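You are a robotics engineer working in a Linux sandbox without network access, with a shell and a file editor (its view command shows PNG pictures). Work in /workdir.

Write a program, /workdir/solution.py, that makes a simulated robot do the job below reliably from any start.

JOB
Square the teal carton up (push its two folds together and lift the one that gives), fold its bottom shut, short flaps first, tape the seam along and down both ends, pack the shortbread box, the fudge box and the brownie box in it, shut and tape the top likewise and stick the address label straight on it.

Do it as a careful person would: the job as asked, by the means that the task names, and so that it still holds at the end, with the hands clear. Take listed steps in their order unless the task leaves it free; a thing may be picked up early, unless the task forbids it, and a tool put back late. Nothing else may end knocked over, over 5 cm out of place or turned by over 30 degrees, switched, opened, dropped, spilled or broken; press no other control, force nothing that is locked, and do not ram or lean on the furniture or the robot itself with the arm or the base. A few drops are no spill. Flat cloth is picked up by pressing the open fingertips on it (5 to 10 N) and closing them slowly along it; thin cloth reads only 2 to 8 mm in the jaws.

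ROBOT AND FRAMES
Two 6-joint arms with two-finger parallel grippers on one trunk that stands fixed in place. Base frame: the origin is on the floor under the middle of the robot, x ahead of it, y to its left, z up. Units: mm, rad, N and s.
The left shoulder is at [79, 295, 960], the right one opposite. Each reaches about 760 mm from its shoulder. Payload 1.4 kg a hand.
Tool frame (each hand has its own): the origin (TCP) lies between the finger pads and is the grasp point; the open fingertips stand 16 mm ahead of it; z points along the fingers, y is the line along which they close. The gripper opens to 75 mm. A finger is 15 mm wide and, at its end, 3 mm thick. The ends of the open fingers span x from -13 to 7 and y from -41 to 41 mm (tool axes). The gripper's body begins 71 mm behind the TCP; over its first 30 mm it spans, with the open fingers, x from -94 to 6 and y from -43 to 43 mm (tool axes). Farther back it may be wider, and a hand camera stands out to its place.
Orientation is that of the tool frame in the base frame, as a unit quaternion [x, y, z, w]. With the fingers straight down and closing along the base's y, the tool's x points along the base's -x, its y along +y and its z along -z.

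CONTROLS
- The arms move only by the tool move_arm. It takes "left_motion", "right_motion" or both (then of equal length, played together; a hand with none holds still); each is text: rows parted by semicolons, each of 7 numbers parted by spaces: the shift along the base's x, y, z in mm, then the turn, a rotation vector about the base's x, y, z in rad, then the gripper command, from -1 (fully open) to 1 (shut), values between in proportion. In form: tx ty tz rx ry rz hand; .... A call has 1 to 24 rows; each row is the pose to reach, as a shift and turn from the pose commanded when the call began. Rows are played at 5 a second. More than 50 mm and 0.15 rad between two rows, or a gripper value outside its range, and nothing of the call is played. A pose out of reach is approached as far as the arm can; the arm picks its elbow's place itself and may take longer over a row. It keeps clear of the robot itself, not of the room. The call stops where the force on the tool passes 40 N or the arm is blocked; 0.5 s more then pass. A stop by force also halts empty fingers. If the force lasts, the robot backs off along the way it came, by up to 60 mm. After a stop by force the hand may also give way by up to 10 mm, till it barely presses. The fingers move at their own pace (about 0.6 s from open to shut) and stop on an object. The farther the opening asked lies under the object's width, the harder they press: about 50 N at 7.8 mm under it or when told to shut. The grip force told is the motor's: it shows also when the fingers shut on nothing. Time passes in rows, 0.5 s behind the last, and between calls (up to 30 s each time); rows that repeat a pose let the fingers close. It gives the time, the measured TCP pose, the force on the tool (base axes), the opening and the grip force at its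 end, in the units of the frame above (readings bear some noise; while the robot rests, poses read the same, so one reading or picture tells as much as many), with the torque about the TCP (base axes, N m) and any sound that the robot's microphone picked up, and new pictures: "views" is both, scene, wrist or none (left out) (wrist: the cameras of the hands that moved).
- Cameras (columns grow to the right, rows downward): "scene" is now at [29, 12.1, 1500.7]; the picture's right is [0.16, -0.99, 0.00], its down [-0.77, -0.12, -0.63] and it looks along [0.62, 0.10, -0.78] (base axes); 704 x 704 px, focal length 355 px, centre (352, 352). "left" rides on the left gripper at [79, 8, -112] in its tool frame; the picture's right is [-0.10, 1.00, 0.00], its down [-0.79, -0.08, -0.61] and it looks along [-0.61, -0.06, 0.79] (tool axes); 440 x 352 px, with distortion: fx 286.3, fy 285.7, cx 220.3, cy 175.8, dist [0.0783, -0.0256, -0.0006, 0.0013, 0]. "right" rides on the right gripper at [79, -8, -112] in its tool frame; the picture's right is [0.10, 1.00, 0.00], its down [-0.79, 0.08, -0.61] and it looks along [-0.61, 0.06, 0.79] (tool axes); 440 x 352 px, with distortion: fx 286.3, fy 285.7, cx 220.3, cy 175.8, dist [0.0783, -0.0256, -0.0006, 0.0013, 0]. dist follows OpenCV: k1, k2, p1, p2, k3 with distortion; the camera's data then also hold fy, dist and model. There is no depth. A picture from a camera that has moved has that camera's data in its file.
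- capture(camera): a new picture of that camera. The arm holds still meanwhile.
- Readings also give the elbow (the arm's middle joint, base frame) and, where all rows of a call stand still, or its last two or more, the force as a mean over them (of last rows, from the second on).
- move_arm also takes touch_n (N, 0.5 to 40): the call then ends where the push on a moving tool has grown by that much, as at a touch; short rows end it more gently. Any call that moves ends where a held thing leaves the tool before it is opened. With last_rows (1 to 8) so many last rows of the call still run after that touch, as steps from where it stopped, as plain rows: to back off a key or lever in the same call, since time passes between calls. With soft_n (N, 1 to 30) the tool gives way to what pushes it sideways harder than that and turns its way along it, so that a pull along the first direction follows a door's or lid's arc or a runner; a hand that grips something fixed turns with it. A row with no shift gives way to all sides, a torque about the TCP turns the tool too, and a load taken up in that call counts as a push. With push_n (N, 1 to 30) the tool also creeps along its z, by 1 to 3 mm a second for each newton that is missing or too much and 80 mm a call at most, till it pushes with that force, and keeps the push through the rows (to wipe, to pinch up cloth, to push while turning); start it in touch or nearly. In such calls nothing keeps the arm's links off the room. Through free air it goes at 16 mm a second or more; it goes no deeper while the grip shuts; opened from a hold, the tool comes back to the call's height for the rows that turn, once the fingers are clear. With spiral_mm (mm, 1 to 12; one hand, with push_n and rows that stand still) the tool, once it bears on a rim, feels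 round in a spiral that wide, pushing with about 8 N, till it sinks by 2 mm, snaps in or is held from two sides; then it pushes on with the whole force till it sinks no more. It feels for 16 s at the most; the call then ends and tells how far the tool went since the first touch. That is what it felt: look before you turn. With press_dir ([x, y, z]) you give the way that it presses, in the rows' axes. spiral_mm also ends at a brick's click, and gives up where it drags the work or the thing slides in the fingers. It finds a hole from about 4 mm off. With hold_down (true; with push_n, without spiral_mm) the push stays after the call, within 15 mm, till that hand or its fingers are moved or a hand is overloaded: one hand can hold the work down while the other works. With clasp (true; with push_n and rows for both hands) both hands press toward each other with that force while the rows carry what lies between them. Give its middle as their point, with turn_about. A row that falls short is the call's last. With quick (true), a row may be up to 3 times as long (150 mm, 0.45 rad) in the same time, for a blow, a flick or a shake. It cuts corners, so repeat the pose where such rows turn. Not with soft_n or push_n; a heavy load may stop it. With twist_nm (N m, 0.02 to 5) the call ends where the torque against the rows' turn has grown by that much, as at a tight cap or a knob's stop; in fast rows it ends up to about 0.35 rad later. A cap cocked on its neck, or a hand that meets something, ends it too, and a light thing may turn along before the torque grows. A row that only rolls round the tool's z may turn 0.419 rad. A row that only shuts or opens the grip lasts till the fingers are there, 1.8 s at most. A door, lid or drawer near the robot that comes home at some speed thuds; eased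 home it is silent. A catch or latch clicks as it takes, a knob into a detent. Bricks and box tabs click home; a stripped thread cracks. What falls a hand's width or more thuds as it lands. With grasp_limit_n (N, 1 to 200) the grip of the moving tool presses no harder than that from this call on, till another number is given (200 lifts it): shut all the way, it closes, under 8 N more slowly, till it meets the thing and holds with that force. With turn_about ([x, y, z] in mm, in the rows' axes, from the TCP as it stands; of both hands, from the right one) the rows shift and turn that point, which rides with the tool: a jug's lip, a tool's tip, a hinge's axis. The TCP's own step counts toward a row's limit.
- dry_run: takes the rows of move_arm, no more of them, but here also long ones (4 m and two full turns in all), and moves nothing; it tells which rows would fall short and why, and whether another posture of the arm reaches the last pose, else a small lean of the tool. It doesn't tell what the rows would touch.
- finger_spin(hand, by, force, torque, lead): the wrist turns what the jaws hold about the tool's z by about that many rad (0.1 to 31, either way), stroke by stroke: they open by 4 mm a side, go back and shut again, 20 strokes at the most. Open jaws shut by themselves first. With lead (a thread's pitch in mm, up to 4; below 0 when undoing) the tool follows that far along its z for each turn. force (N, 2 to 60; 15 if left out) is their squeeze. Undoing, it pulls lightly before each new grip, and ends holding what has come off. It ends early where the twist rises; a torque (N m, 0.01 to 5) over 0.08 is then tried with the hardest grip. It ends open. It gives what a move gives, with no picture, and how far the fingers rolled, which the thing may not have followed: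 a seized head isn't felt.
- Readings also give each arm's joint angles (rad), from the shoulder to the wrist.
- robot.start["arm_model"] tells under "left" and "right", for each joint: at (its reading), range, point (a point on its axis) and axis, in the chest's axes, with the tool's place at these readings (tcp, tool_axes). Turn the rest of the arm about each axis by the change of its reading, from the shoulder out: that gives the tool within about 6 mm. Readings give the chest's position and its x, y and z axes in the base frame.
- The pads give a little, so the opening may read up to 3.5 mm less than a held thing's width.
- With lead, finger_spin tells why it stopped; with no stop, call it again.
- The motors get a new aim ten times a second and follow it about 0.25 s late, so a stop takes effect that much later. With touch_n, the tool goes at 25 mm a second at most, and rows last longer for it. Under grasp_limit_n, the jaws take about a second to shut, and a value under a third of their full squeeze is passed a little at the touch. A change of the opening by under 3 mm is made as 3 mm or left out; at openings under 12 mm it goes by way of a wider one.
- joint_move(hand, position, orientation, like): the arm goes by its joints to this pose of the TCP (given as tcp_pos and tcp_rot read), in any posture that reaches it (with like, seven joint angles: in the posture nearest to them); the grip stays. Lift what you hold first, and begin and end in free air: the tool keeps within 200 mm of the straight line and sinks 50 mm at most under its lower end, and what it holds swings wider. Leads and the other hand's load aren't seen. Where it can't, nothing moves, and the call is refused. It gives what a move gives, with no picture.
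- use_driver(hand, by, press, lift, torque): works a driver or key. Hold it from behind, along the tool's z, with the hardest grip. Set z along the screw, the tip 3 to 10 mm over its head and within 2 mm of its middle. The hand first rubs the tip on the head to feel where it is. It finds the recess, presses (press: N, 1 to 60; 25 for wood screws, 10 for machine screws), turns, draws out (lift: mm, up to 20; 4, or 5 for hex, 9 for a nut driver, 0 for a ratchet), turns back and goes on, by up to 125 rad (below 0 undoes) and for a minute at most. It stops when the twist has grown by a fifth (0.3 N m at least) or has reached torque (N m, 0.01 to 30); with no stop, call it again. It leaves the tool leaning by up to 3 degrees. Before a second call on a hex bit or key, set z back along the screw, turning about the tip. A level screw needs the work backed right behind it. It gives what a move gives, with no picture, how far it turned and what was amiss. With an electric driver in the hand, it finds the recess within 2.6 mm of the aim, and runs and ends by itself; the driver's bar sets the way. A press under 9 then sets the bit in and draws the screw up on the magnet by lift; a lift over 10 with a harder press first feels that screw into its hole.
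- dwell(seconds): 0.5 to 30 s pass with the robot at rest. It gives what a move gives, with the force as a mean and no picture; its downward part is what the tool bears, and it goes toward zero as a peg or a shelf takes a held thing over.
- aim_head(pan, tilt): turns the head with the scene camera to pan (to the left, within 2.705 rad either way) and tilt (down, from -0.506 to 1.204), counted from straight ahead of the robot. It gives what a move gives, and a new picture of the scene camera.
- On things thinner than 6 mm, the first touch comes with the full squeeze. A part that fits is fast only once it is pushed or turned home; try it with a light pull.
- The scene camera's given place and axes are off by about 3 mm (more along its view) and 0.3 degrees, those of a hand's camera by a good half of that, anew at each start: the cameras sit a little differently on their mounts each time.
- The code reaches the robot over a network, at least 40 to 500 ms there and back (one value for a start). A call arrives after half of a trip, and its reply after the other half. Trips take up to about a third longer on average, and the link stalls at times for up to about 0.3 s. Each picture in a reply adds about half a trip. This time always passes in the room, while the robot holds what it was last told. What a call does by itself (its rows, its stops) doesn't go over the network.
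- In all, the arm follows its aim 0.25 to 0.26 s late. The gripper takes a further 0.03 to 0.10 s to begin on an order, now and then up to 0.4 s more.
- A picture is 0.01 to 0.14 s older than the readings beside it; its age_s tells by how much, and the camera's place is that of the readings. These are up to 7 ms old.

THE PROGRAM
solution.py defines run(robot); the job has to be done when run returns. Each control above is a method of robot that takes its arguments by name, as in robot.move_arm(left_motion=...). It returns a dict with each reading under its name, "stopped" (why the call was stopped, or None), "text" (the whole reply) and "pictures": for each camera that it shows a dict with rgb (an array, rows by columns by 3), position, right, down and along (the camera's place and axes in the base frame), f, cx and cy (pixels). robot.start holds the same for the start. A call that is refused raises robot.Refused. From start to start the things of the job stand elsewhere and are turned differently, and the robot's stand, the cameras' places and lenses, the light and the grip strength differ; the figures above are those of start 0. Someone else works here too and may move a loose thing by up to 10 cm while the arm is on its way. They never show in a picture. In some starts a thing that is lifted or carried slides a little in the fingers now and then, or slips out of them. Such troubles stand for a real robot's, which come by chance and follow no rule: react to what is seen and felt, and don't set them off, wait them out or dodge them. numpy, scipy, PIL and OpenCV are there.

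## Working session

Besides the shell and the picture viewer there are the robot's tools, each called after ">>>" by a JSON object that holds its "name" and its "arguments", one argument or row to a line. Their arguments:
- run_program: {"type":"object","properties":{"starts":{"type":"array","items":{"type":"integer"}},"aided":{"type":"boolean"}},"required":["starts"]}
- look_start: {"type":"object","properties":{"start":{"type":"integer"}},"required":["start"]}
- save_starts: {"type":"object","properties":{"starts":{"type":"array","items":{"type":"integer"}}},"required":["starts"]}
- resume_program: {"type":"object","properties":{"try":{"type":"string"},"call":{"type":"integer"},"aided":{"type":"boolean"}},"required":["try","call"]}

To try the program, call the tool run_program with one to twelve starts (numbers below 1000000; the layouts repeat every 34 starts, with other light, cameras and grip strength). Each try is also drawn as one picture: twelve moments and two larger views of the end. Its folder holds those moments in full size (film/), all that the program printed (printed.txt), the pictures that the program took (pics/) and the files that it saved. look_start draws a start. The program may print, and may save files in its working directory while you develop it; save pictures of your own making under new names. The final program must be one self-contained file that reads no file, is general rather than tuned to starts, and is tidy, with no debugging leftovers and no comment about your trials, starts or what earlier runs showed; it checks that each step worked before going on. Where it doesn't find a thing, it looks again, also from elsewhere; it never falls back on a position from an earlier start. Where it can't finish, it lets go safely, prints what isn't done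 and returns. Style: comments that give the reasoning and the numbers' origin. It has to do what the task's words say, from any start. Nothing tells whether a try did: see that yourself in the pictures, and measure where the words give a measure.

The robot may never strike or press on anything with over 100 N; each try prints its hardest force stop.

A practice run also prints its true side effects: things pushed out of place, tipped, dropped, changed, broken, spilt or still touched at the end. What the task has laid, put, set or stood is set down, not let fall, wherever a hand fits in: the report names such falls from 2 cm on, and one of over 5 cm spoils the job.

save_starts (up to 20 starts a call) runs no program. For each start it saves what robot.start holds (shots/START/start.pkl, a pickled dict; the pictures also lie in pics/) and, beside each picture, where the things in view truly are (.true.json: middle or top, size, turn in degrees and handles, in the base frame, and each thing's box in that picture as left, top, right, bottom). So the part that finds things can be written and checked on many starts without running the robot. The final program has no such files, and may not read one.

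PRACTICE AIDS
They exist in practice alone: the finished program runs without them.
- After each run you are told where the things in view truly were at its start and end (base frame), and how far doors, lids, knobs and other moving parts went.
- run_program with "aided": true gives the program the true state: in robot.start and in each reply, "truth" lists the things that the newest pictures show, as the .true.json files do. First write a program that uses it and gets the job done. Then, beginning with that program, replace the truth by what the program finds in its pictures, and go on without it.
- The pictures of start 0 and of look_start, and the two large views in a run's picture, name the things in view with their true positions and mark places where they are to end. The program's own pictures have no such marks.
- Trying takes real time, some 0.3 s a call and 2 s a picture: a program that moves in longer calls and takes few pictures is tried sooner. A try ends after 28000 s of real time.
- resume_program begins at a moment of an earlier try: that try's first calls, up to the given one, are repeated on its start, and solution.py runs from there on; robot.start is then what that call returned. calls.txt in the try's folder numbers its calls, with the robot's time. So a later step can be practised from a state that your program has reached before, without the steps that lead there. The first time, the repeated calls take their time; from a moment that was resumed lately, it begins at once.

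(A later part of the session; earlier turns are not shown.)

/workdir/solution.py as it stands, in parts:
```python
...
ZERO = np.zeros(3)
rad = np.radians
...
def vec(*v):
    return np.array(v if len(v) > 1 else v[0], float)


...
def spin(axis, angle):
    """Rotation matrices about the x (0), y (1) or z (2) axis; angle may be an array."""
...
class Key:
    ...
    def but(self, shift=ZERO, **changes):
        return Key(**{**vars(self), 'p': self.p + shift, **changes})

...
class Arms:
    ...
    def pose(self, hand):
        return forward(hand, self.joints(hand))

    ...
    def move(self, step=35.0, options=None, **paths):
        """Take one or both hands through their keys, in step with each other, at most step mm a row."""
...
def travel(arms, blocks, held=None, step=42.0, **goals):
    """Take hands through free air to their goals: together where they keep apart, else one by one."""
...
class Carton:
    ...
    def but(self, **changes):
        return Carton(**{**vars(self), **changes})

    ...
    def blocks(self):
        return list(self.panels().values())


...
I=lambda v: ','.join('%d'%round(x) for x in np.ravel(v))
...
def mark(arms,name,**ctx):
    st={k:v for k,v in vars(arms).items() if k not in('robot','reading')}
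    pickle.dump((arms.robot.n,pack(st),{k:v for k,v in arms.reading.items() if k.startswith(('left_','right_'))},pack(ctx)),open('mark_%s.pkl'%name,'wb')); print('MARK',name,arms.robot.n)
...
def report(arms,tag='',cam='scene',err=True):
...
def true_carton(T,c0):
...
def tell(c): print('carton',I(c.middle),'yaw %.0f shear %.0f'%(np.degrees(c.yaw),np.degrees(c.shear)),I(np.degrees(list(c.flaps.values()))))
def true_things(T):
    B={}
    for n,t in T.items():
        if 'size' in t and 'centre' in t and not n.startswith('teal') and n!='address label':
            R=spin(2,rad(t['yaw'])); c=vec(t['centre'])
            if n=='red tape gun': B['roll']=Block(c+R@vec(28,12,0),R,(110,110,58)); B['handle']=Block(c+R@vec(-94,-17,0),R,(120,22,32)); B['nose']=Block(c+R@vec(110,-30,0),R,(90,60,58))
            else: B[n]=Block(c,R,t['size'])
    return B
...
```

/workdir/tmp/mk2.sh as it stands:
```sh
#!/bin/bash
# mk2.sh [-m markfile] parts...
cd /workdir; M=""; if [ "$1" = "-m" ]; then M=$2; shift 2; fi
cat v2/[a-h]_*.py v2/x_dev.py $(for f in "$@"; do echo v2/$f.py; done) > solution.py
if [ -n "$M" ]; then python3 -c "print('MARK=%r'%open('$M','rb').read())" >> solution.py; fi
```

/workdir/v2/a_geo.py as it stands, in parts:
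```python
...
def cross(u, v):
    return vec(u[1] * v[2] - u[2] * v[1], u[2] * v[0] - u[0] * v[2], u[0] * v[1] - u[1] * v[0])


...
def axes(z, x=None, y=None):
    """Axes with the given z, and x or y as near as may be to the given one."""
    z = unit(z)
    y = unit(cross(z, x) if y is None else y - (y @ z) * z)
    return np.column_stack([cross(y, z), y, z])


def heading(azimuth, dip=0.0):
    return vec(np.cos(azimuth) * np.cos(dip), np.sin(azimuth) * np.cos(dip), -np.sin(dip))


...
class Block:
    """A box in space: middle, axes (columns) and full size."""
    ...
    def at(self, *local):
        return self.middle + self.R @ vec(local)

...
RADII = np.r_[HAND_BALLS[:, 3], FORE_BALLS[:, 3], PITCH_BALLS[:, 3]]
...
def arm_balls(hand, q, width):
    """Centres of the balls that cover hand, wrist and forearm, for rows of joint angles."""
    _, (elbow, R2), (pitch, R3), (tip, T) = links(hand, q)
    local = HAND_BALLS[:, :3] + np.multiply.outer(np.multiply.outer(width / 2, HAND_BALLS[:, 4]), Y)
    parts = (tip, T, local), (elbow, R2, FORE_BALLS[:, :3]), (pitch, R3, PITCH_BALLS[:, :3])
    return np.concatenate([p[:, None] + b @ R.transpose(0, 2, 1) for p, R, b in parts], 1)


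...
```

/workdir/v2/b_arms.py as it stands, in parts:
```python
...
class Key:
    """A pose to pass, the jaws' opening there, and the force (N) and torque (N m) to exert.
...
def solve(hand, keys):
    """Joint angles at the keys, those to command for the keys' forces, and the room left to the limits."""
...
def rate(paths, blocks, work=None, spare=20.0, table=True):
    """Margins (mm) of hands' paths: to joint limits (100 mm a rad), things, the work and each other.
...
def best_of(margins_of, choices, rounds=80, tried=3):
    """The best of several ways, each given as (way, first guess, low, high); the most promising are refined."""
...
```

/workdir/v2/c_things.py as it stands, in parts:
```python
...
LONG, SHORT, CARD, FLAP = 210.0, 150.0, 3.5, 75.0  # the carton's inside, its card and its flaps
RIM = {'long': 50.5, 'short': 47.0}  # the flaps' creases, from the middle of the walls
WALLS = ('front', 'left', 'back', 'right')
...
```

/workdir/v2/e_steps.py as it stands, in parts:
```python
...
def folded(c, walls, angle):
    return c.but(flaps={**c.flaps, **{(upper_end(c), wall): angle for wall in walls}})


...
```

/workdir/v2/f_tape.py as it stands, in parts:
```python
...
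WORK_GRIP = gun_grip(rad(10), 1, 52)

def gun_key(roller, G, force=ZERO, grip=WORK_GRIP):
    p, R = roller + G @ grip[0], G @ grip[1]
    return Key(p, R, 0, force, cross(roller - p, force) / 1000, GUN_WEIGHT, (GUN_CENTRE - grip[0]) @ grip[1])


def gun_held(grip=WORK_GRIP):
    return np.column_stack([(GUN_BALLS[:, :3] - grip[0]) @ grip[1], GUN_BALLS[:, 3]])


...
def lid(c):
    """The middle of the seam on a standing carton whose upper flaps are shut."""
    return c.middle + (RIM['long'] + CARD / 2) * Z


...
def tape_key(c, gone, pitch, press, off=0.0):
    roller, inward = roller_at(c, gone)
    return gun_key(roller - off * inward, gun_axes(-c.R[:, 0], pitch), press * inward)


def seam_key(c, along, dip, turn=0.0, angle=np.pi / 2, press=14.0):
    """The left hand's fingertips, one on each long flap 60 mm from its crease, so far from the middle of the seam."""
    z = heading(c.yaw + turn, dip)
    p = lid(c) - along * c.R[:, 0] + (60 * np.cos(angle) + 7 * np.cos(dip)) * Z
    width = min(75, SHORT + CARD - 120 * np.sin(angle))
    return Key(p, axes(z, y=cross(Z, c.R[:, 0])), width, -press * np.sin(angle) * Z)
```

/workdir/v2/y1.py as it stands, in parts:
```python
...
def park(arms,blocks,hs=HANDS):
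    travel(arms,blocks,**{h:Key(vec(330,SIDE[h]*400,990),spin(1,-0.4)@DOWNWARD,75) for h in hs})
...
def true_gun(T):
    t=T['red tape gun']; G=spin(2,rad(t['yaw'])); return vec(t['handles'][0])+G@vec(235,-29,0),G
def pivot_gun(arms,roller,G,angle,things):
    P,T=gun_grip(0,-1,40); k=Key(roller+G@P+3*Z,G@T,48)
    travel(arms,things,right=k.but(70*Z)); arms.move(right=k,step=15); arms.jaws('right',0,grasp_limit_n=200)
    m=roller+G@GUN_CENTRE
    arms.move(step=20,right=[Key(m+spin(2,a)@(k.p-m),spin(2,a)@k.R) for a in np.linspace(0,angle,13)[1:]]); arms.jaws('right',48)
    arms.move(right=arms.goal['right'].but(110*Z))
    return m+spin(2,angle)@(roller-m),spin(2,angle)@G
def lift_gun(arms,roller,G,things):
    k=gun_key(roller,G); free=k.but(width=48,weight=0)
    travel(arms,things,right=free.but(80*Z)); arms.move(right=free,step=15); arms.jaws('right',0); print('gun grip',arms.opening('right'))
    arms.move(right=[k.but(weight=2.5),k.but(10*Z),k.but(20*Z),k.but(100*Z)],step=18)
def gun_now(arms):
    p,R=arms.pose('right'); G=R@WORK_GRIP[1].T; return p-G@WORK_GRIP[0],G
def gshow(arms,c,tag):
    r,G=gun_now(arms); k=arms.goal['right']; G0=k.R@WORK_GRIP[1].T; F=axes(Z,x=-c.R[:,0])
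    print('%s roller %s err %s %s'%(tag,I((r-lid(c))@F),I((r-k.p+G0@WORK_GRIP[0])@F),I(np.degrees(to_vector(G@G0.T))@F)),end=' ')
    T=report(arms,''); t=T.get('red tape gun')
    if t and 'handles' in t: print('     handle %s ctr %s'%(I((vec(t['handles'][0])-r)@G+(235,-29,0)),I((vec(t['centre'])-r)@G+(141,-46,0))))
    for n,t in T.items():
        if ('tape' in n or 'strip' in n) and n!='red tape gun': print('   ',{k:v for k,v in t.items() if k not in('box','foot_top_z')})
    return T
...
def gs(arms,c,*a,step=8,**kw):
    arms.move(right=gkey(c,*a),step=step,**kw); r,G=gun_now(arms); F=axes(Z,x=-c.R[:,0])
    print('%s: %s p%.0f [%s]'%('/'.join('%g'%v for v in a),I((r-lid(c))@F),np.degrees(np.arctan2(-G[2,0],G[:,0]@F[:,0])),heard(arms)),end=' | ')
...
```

View /workdir/tmp/s.png

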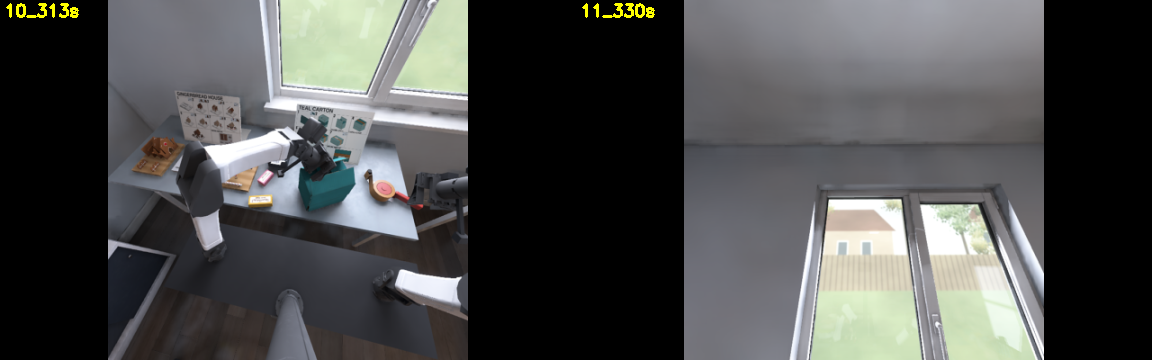

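```bash
cd /workdir; cat >> v2/y1.py <<'E'
def get_gun(arms,c,things):
    for i in range(3):
        try:
            lift_gun(arms,*true_gun(report(arms,err=False)),things+c.blocks()); return
        except Trouble as e:
            print('retry',e,I(arms.pose('right')[0])); k=arms.goal['right'].but(width=48); arms.move(right=[k,k,k.but(60*Z)]); park(arms,things,['right'])
def true_grip(arms,T):
    global WORK_GRIP
    t=T['red tape gun']; r,G=gun_now(arms); h=(vec(t['handles'][0])-r)@G+(235,-29,0); m=(vec(t['centre'])-r)@G+(141,-46,0)
    up=np.degrees(np.arccos(G[2,2])); a=rad(t['tilt']-up)*np.sign(-G[2,0]); print('in hand',I(h),I(m),t['tilt'],'%.1f'%up)
    Q=spin(1,a); o=vec(-141,46,0)+m-Q@vec(-141,46,0); return Q.T@(WORK_GRIP[0]-o),Q.T@WORK_GRIP[1]
E
sed -i 's/def gun_key(roller, G, force=ZERO, grip=WORK_GRIP):/def gun_key(roller, G, force=ZERO, grip=None):\n    grip = grip or WORK_GRIP/' v2/f_tape.py
cat > v2/r4.py <<'E'
def main(arms,ctx):
    things=ctx['things']; c=ctx['c']; T=report(arms)
    B=true_things(T); things=[b for n,b in B.items() if n not in('roll','handle','nose')]
    roller,G=pivot_gun(arms,*true_gun(T),rad(60),things+c.blocks()); park(arms,things+c.blocks(),['right'])
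    get_gun(arms,c,things); gshow(arms,c,'lifted')
    travel(arms,things+c.blocks(),held={'right':gun_held()},right=tape_key(c,-175,rad(80),0,60)); gshow(arms,c,'ready')
    K=[seam_key(c,60,rad(50),0,rad(a)) for a in (40,52,64,76,90)]
    travel(arms,things+c.blocks(),left=K[0].but(40*Z,force=ZERO)); arms.move(left=K[0].but(force=ZERO),step=10); arms.robot.capture(camera='left')
    arms.move(left=K,step=8); c=true_carton(report(arms,'90'),c); tell(c)
    gshow(arms,c,'ready'); arms.robot.capture(camera='left')
    mark(arms,'gun',c=c,things=things)
E
tmp/mk2.sh -m runs/055_start24/mark_long.pkl y1 r4; python3 -m py_compile solution.py
```

```text
(no output)
```

>>> {"name": "resume_program", "arguments": {
  "try": "055_start24",
  "call": 124,
  "aided": true
}}

```text
start 24: the program ran to its end; ended at 337 s after 25 calls; force stops 0; side effects: oc carton back bottom is still touched; oc carton front bottom is still touched; oc gun is still touched; picture: runs/056_start24/film.png
truly, at the start (base frame, mm): teal carton middle [475.0, -55.0, 742.0], turned -90.0 degrees; shortbread box middle [335.0, 226.0, 759.0], turned 105.0 degrees; teal carton inside top [430.0, -55.0, 818.0], turned -90.0 degrees; fudge box middle [483.0, 241.0, 756.0], turned 157.0 degrees; brownie box middle [641.0, -105.0, 758.0], turned -86.0 degrees; address label middle [593.0, 195.0, 815.0], turned -90.0 degrees; teal carton back bottom flap middle [386.0, -205.0, 751.0], turned to 0.0 degrees (shut 90.0, open 0.0); teal carton front bottom flap middle [386.0, -55.0, 742.0], turned to 0.0 degrees (shut 90.0, open 0.0); teal carton left bottom flap middle [390.0, -25.0, 748.0], turned to 0.0 degrees (shut 90.0, open 0.0); teal carton back wall middle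 [475.0, -205.0, 751.0], turned to 178.0 degrees (shut 90.0, open 0.0); swirl lollipop middle [448.0, 408.0, 779.0], turned -90.0 degrees; peppermint stick middle [401.0, 408.0, 772.0], turned 0.0 degrees; teal carton left wall middle [475.0, -25.0, 748.0], turned to 2.0 degrees (shut 90.0, open 0.0); teal carton back top flap middle [564.0, -205.0, 751.0], turned to 0.0 degrees (shut 90.0, open 0.0); green-dotted tree biscuit middle [555.0, 386.0, 783.0], turned 0.0 degrees; label feeder middle [631.0, 195.0, 777.0], turned -90.0 degrees
truly, at the end (base frame, mm): teal carton middle [514.0, -41.0, 866.0], turned 121.0 degrees; teal carton inside top [448.0, -80.0, 911.0], turned 121.0 degrees; teal carton right bottom flap middle [410.0, -19.0, 913.0], turned to 90.8 degrees (shut 90.0, open 0.0); red tape gun middle [572.0, -303.0, 1001.0], turned 114.0 degrees; teal carton right wall middle [391.0, 14.0, 866.0], turned to 87.5 degrees (shut 90.0, open 0.0); teal carton back bottom flap middle [411.0, -94.0, 917.0], turned to 90.2 degrees (shut 90.0, open 0.0); teal carton front bottom flap middle [481.0, -60.0, 917.0], turned to 90.4 degrees (shut 90.0, open 0.0); teal carton back wall middle [378.0, -114.0, 866.0], turned to 92.5 degrees (shut 90.0, open 0.0); teal carton left bottom flap middle [482.0, -136.0, 911.0], turned to 92.7 degrees (shut 90.0, open 0.0); teal carton left wall middle [500.0, -169.0, 866.0], turned to 87.5 degrees (shut 90.0, open 0.0); carton leaflet middle [789.0, -80.0, 873.0], turned -90.0 degrees
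truly, parts that move: teal carton back bottom flap turns from 90 (shut) to 0 (open) degrees: 0 at the start, -31.9 to 90.2 on the way, 90.2 at the end; teal carton front bottom flap turns from 90 (shut) to 0 (open) degrees: 0 at the start, -2 to 90.4 on the way, 90.4 at the end; teal carton left bottom flap turns from 90 (shut) to 0 (open) degrees: 0 at the start, -0.4 to 153.5 on the way, 92.7 at the end; teal carton back wall turns from 90 (shut) to 0 (open) degrees: 178 at the start, 91.6 to 178 on the way, 92.5 at the end; teal carton left wall turns from 90 (shut) to 0 (open) degrees: 2 at the start, 2 to 88.4 on the way, 87.5 at the end; teal carton back top flap turns from 90 (shut) to 0 (open) degrees: 0 at the start, -0.4 to 1.5 on the way, 1.3 at the end; teal carton right bottom flap turns from 90 (shut) to 0 (open) degrees: -0.1 at the start, -0.4 to 150.2 on the way, 90.8 at the end; teal carton right wall turns from 90 (shut) to 0 (open) degrees: 88.4 at the start, 85 to 88.4 on the way, 87.5 at the end
 L e-4,1,0 f-0.1,-0.4,0.7 R e-1,-2,-1 f-0.3,0.4,0.9 # bbf=42 lbf=92 lw=87 | 519,-45,866 y119 t90
# bbf=42 lbf=92 lw=87 | 519,-45,866 y119 t90
gun grip 21.8
lifted roller -299,-23,-48 err -1,-2,1 0,-1,0  L e-3,2,1 f0.3,-0.3,-0.6 R e1,2,-2 f-0.0,0.3,4.8 # lw=87 | 519,-45,866 y119 t90
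     handle 0,-5,-1 ctr -1,-5,-2
ready roller -184,-2,-45 err -3,-2,3 0,0,0  L e-3,2,2 f0.4,-0.3,-1.0 R e2,-2,3 f1.5,0.6,3.8 # bbf=42 fbf=42 lbf=92 lw=87 | 519,-45,866 y119 t90
     handle 4,5,4 ctr 4,3,4
90 L e-16,9,-6 f2.8,-2.5,-14.8 R e1,-2,3 f1.7,0.6,3.7 # bbf=90 fbf=90 lbf=92 lw=87 rbf=90 | 513,-41,866 y121 t90
carton 446,-77,866 yaw -59 shear 88 90,91,90,93,2,0,0,0
ready roller -186,1,-45 err -2,-1,3 0,0,0  L e-16,9,-6 f2.8,-2.5,-14.8 R e1,-2,3 f1.7,0.6,3.7 # bbf=90 fbf=90 lbf=92 lw=87 rbf=90 | 513,-41,866 y121 t90
     handle 3,4,4 ctr 4,3,2
MARK gun 148
```

```bash
cd /workdir; cat >> v2/f_tape.py <<'E'


def steady_key(c, v):
    """The left hand presses on the far flap, clear of the gun."""
    along, aside, turn, dip, roll = v
    z = heading(c.yaw + turn, dip)
    R = axes(z, y=cross(Z, z)) @ spin(2, roll)
    return Key(lid(c) - along * c.R[:, 0] + aside * cross(Z, c.R[:, 0]) + R @ (np.clip(3 * R[2], -1, 1) * (7, 3, 0)), R, 0, -11 * Z)


def plan_steady(c, things, last=rad(130)):
    keys, gun = [tape_key(c, g, p, 4) for g, p in ((0, rad(100)), (108, last), (180, last))], gun_held()
    body = [Block(c.middle, c.R, (LONG + 2 * CARD, 2 * RIM['long'] + CARD, SHORT + 2 * CARD))]

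    def margins(_, v):
        key = steady_key(c, v)
        hand = arm_balls('left', solve('left', [key])[0], np.zeros(1))[0]
        gap = min((cdist(k.p + gun[:, :3] @ k.R.T, hand) - RADII - gun[:, 3:]).min() for k in keys)
        return np.r_[rate({'left': [key] * 3, 'right': keys}, things, lambda i: body, 25), gap]
    v, margin = best_of(margins, [(None, [70, 55, -0.55, 0.55, roll], [20, 40, -1.2, 0.45, -2], [80, 58, 0.3, 1.3, 2]) for roll in (-1.3, -0.5, 0.3)], 150)[1:]
    return steady_key(c, v), margin, v
E
cat > v2/r5.py <<'E'
def main(arms,ctx):
    things=ctx['things']; c=ctx['c']; s=-c.R[:,0]; at=lambda: (gun_now(arms)[0]-lid(c))@axes(Z,x=s)
    gs(arms,c,-140,-55,85); e=at()-(-140,0,-55); y=-3-e[1]*0.7
    for a in [(-130,-55,85,0,0,y),(-120,-55,85,1.5,0,y),(-120,-55,85,3,0,y),(-120,-30,85,3,0,y),(-120,-8,85,3,0,y)]: gs(arms,c,*a)
    for z in range(-2,16,3):
        gs(arms,c,-120,z,85,2.6,0,y)
        if at()[0]>-114: break
    for a in [(-104,12,87,1,-2.5,y),(-95,12,90,1,-5,y),(-50,12,100,1,-5,y)]: gs(arms,c,*a)
    k=arms.goal['left'].but(force=ZERO); arms.move(left=[k,k.but(30*Z)],step=8)
    k,m,v=plan_steady(c,things); print('steady',I(m),v); free=k.but(force=ZERO)
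    travel(arms,things+folded(c,WALLS,1.57).blocks(),left=free.but(25*Z)); arms.move(left=[free,k],step=6); report(arms,'steady'); mark(arms,'steady',c=c,things=things,y=y)
    for a in [(-10,12,110,1,-5,y),(30,12,120,1,-5,y),(70,12,130,1,-5,y),(98,12,130,1,-4,y)]: gs(arms,c,*a)
    for x in range(104,126,3):
        gs(arms,c,x,12,130,0,-3,y)
        if at()[2]<4: break
    for a in [(120,-8,130,-2,0,y),(120,-12,130,-3.5,-0.5,y),(120,-35,130,-3.5,-0.5,y),(120,-55,130,-3.5,-0.5,y)]: gs(arms,c,*a)
    report(arms,'down'); mark(arms,'down',c=c,things=things,y=y)
    for p in (122,114,106,98,90): gs(arms,c,120,-55,p,-3,0,y)
    gs(arms,c,122,-55,100,0,0,y); gs(arms,c,140,-55,100,0,0,y); gs(arms,c,140,70,100); gs(arms,c,-200,70,80,step=25); report(arms,'end')
    arms.move(left=[free,free.but(30*Z)]); travel(arms,things+folded(c,WALLS,1.57).blocks(),left=Key(lid(c)+vec(-120,260,0),axes(heading(rad(-55),rad(55)),y=X),75)); report(arms,'end'); arms.robot.capture(camera='left')
E
tmp/mk2.sh -m runs/056_start24/mark_gun.pkl y1 r5; python3 tmp/fake2.py 24 | tail -5 | cut -c1-300
```

```text
-140/-55/85: -160,-30,-11 p91 [] | -130/-55/85/0/0/17.7104: -151,-10,-12 p91 [] | -120/-55/85/1.5/0/17.7104: -116,-7,-17 p87 [] | -120/-55/85/3/0/17.7104: -95,0,-21 p84 [] | -120/-30/85/3/0/17.7104: -95,0,9 p84 [] | -120/-8/85/3/0/17.7104: -95,1,32 p84 [] | -120/-2/85/2.6/0/17.7104: -100,0,39 p84 []
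. steady MARK steady 162
-10/12/110/1/-5/17.7104: 0,18,2 p109 [] | 30/12/120/1/-5/17.7104: 46,10,12 p118 [] | 70/12/130/1/-5/17.7104: 92,8,11 p126 [] | 98/12/130/1/-4/17.7104: 120,9,12 p126 [] | 104/12/130/0/-3/17.7104: 113,12,18 p128 [] | 107/12/130/0/-3/17.7104: 116,12,18 p128 [] | 110/12/130/0/-3/17.7104: 119,12,18 p128 
120/-55/122/-3/0/17.7104: 86,19,-30 p126 [] | 120/-55/114/-3/0/17.7104: 87,13,-29 p117 [] | 120/-55/106/-3/0/17.7104: 88,7,-28 p109 [] | 120/-55/98/-3/0/17.7104: 90,0,-24 p101 [] | 120/-55/90/-3/0/17.7104: 93,-13,-14 p92 [] | 122/-55/100/0/0/17.7104: 130,-12,-17 p98 [] | 140/-55/100/0/0/17.7104: 153
sim 75 s, cpu 1 s
```

```bash
cd /workdir; ls; ls v2; wc -l v2/*.py solution.py; cat v2/r5.py
```

```text
__pycache__
pics
runs
shots
solution.py
src
start0
tmp
v2
a_geo.py
b_arms.py
c_things.py
e_steps.py
f_tape.py
r1.py
r2.py
r3.py
r4.py
r5.py
x_dev.py
y1.py
   195 v2/a_geo.py
   317 v2/b_arms.py
    74 v2/c_things.py
   299 v2/e_steps.py
    82 v2/f_tape.py
     5 v2/r1.py
    17 v2/r2.py
     6 v2/r3.py
    11 v2/r4.py
    20 v2/r5.py
    83 v2/x_dev.py
   130 v2/y1.py
  1201 solution.py
  2440 total
def main(arms,ctx):
    things=ctx['things']; c=ctx['c']; s=-c.R[:,0]; at=lambda: (gun_now(arms)[0]-lid(c))@axes(Z,x=s)
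    gs(arms,c,-140,-55,85); e=at()-(-140,0,-55); y=-3-e[1]*0.7
    for a in [(-130,-55,85,0,0,y),(-120,-55,85,1.5,0,y),(-120,-55,85,3,0,y),(-120,-30,85,3,0,y),(-120,-8,85,3,0,y)]: gs(arms,c,*a)
    for z in range(-2,16,3):
        gs(arms,c,-120,z,85,2.6,0,y)
        if at()[0]>-114: break
    for a in [(-104,12,87,1,-2.5,y),(-95,12,90,1,-5,y),(-50,12,100,1,-5,y)]: gs(arms,c,*a)
    k=arms.goal['left'].but(force=ZERO); arms.move(left=[k,k.but(30*Z)],step=8)
    k,m,v=plan_steady(c,things); print('steady',I(m),v); free=k.but(force=ZERO)
    travel(arms,things+folded(c,WALLS,1.57).blocks(),left=free.but(25*Z)); arms.move(left=[free,k],step=6); report(arms,'steady'); mark(arms,'steady',c=c,things=things,y=y)
    for a in [(-10,12,110,1,-5,y),(30,12,120,1,-5,y),(70,12,130,1,-5,y),(98,12,130,1,-4,y)]: gs(arms,c,*a)
    for x in range(104,126,3):
        gs(arms,c,x,12,130,0,-3,y)
        if at()[2]<4: break
    for a in [(120,-8,130,-2,0,y),(120,-12,130,-3.5,-0.5,y),(120,-35,130,-3.5,-0.5,y),(120,-55,130,-3.5,-0.5,y)]: gs(arms,c,*a)
    report(arms,'down'); mark(arms,'down',c=c,things=things,y=y)
    for p in (122,114,106,98,90): gs(arms,c,120,-55,p,-3,0,y)
    gs(arms,c,122,-55,100,0,0,y); gs(arms,c,140,-55,100,0,0,y); gs(arms,c,140,70,100); gs(arms,c,-200,70,80,step=25); report(arms,'end')
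    arms.move(left=[free,free.but(30*Z)]); travel(arms,things+folded(c,WALLS,1.57).blocks(),left=Key(lid(c)+vec(-120,260,0),axes(heading(rad(-55),rad(55)),y=X),75)); report(arms,'end'); arms.robot.capture(camera='left')
```

>>> {"name": "resume_program", "arguments": {
  "try": "056_start24",
  "call": 148,
  "aided": true
}}

```text
start 24: the program ran to its end; ended at 404 s after 43 calls; force stops 0; side effects: oc gun is still touched; picture: runs/057_start24/film.png
truly, at the start (base frame, mm): teal carton middle [475.0, -55.0, 742.0], turned -90.0 degrees; shortbread box middle [335.0, 226.0, 759.0], turned 105.0 degrees; teal carton inside top [430.0, -55.0, 818.0], turned -90.0 degrees; fudge box middle [483.0, 241.0, 756.0], turned 157.0 degrees; brownie box middle [641.0, -105.0, 758.0], turned -86.0 degrees; address label middle [593.0, 195.0, 815.0], turned -90.0 degrees; teal carton back bottom flap middle [386.0, -205.0, 751.0], turned to 0.0 degrees (shut 90.0, open 0.0); teal carton front bottom flap middle [386.0, -55.0, 742.0], turned to 0.0 degrees (shut 90.0, open 0.0); teal carton left bottom flap middle [390.0, -25.0, 748.0], turned to 0.0 degrees (shut 90.0, open 0.0); teal carton back wall middle [475.0, -205.0, 751.0], turned to 178.0 degrees (shut 90.0, open 0.0); swirl lollipop middle [448.0, 408.0, 779.0], turned -90.0 degrees; peppermint stick middle [401.0, 408.0, 772.0], turned 0.0 degrees; teal carton left wall middle [475.0, -25.0, 748.0], turned to 2.0 degrees (shut 90.0, open 0.0); teal carton back top flap middle [564.0, -205.0, 751.0], turned to 0.0 degrees (shut 90.0, open 0.0); green-dotted tree biscuit middle [555.0, 386.0, 783.0], turned 0.0 degrees; label feeder middle [631.0, 195.0, 777.0], turned -90.0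 degrees
truly, at the end (base frame, mm): teal carton middle [514.0, -41.0, 866.0], turned 121.0 degrees; shortbread box middle [335.0, 226.0, 759.0], turned 105.0 degrees; teal carton inside top [449.0, -80.0, 911.0], turned 121.0 degrees; brownie box middle [643.0, -105.0, 758.0], turned -89.0 degrees; red tape gun middle [584.0, -317.0, 1119.0], turned 146.0 degrees; teal carton right wall middle [392.0, 15.0, 866.0], turned to 87.5 degrees (shut 90.0, open 0.0); teal carton right bottom flap middle [410.0, -19.0, 913.0], turned to 90.7 degrees (shut 90.0, open 0.0); teal carton right top flap middle [393.0, 15.0, 782.0], turned to 0.3 degrees (shut 90.0, open 0.0); teal carton front bottom flap middle [482.0, -60.0, 917.0], turned to 90.4 degrees (shut 90.0, open 0.0); teal carton back bottom flap middle [412.0, -94.0, 917.0], turned to 90.3 degrees (shut 90.0, open 0.0); teal carton back wall middle [379.0, -114.0, 866.0], turned to 92.5 degrees (shut 90.0, open 0.0); teal carton front top flap middle [514.0, -41.0, 778.0], turned to 1.7 degrees (shut 90.0, open 0.0); teal carton back top flap middle [380.0, -113.0, 778.0], turned to 0.6 degrees (shut 90.0, open 0.0); label feeder middle [631.0, 195.0, 777.0], turned -90.0 degrees; window handle middle [979.0, -344.0, 1327.0], turned to 0.0 degrees (shut 0.0, open 90.0); carton leaflet middle [789.0, -80.0, 873.0], turned -90.0 degrees
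truly, parts that move: teal carton back bottom flap turns from 90 (shut) to 0 (open) degrees: 0 at the start, 0 to 90.3 on the way, 90.3 at the end; teal carton front bottom flap turns from 90 (shut) to 0 (open) degrees: 0 at the start, 0 to 90.4 on the way, 90.4 at the end; teal carton left bottom flap turns from 90 (shut) to 0 (open) degrees: 0 at the start, 0 to 92.7 on the way, 92.7 at the end; teal carton back wall turns from 90 (shut) to 0 (open) degrees: 178 at the start, 92.5 to 178 on the way, 92.5 at the end; teal carton left wall turns from 90 (shut) to 0 (open) degrees: 2 at the start, 2 to 87.5 on the way, 87.5 at the end; teal carton back top flap turns from 90 (shut) to 0 (open) degrees: 0 at the start, 0 to 1.5 on the way, 0.6 at the end; teal carton left top flap turns from 90 (shut) to 0 (open) degrees: 0.1 at the start, 0.1 to 0.1 on the way, 0.1 at the end; teal carton right bottom flap turns from 90 (shut) to 0 (open) degrees: 90.7 at the start, 90.7 to 90.8 on the way, 90.7 at the end
-140/-55/85: -142,-4,-54 p86 [] | -130/-55/85/0/0/0.0347801: -133,-5,-52 p86 [] | -120/-55/85/1.5/0/0.0347801: -126,-3,-52 p85 [] | -120/-55/85/3/0/0.0347801: -124,-4,-52 p85 [] | -120/-30/85/3/0/0.0347801: -124,-1,-30 p85 [rip] | -120/-8/85/3/0/0.0347801: -124,0,-10 p85 [rip] | -120/-2/85/2.6/0/0.0347801: -124,0,-5 p85 [] | -120/1/85/2.6/0/0.0347801: -124,0,-2 p85 [] | -120/4/85/2.6/0/0.0347801: -123,-1,3 p85 [] | -120/7/85/2.6/0/0.0347801: -119,-4,9 p85 [] | -120/10/85/2.6/0/0.0347801: -100,1,14 p82 [] | -104/12/87/1/-2.5/0.0347801: -91,2,14 p85 [] | -95/12/90/1/-5/0.0347801: -86,3,14 p89 [snap, rip] | -50/12/100/1/-5/0.0347801: -43,-2,15 p99 [rip, rip] | steady 55,108,190,19,59,62,37,225,97,91,20,18 [80.   58.   -0.42  0.45 -1.2 ]
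steady L e-1,2,-7 f-0.6,0.5,-9.9 R e-2,4,4 f0.5,0.7,-0.9 # bbf=90 fbf=90 lbf=92 lw=87 rbf=90 | 515,-40,866 y121 t90
MARK steady 166
-10/12/110/1/-5/0.0347801: 0,-6,16 p109 [rip] | 30/12/120/1/-5/0.0347801: 40,-7,18 p119 [rip] | 70/12/130/1/-5/0.0347801: 79,-8,19 p128 [rip] | 98/12/130/1/-4/0.0347801: 115,-5,8 p126 [rip] | 104/12/130/0/-3/0.0347801: 117,0,-3 p127 [] | 120/-8/130/-2/0/0.0347801: 116,3,-12 p129 [] | 120/-12/130/-3.5/-0.5/0.0347801: 113,3,-14 p129 [] | 120/-35/130/-3.5/-0.5/0.0347801: 113,0,-22 p129 [snap, rip, snap] | 120/-55/130/-3.5/-0.5/0.0347801: 112,-8,-23 p129 [] | down L e-1,1,-7 f-0.5,0.9,-9.8 R e5,-9,34 f0.8,-3.1,-0.8 # bbf=90 fbf=90 lbf=92 lw=87 rbf=90 | 515,-40,866 y121 t90
MARK down 176
120/-55/122/-3/0/0.0347801: 115,-14,-21 p122 [] | 120/-55/114/-3/0/0.0347801: 117,-19,-20 p113 [] | 120/-55/106/-3/0/0.0347801: 120,-24,-18 p104 [] | 120/-55/98/-3/0/0.0347801: 126,-27,-17 p95 [] | 120/-55/90/-3/0/0.0347801: 130,-25,-24 p87 [] | 122/-55/100/0/0/0.0347801: 142,-18,-37 p96 [] | 140/-55/100/0/0/0.0347801: 153,-12,-45 p97 [] | 140/70/100: 146,-4,67 p98 [] | -200/70/80: -202,-5,71 p79 [] | end L e-2,1,-7 f-0.5,0.8,-9.9 R e3,-3,1 f3.5,1.0,1.0 # bbf=90 fbf=90 lbf=92 lw=87 rbf=90 | 515,-41,866 y121 t90
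end L e0,-2,2 f0.4,0.1,-0.6 R e3,-3,1 f3.6,1.0,1.0 # bbf=90 fbf=90 lbf=92 lw=87 rbf=90 | 514,-41,866 y121 t90
```

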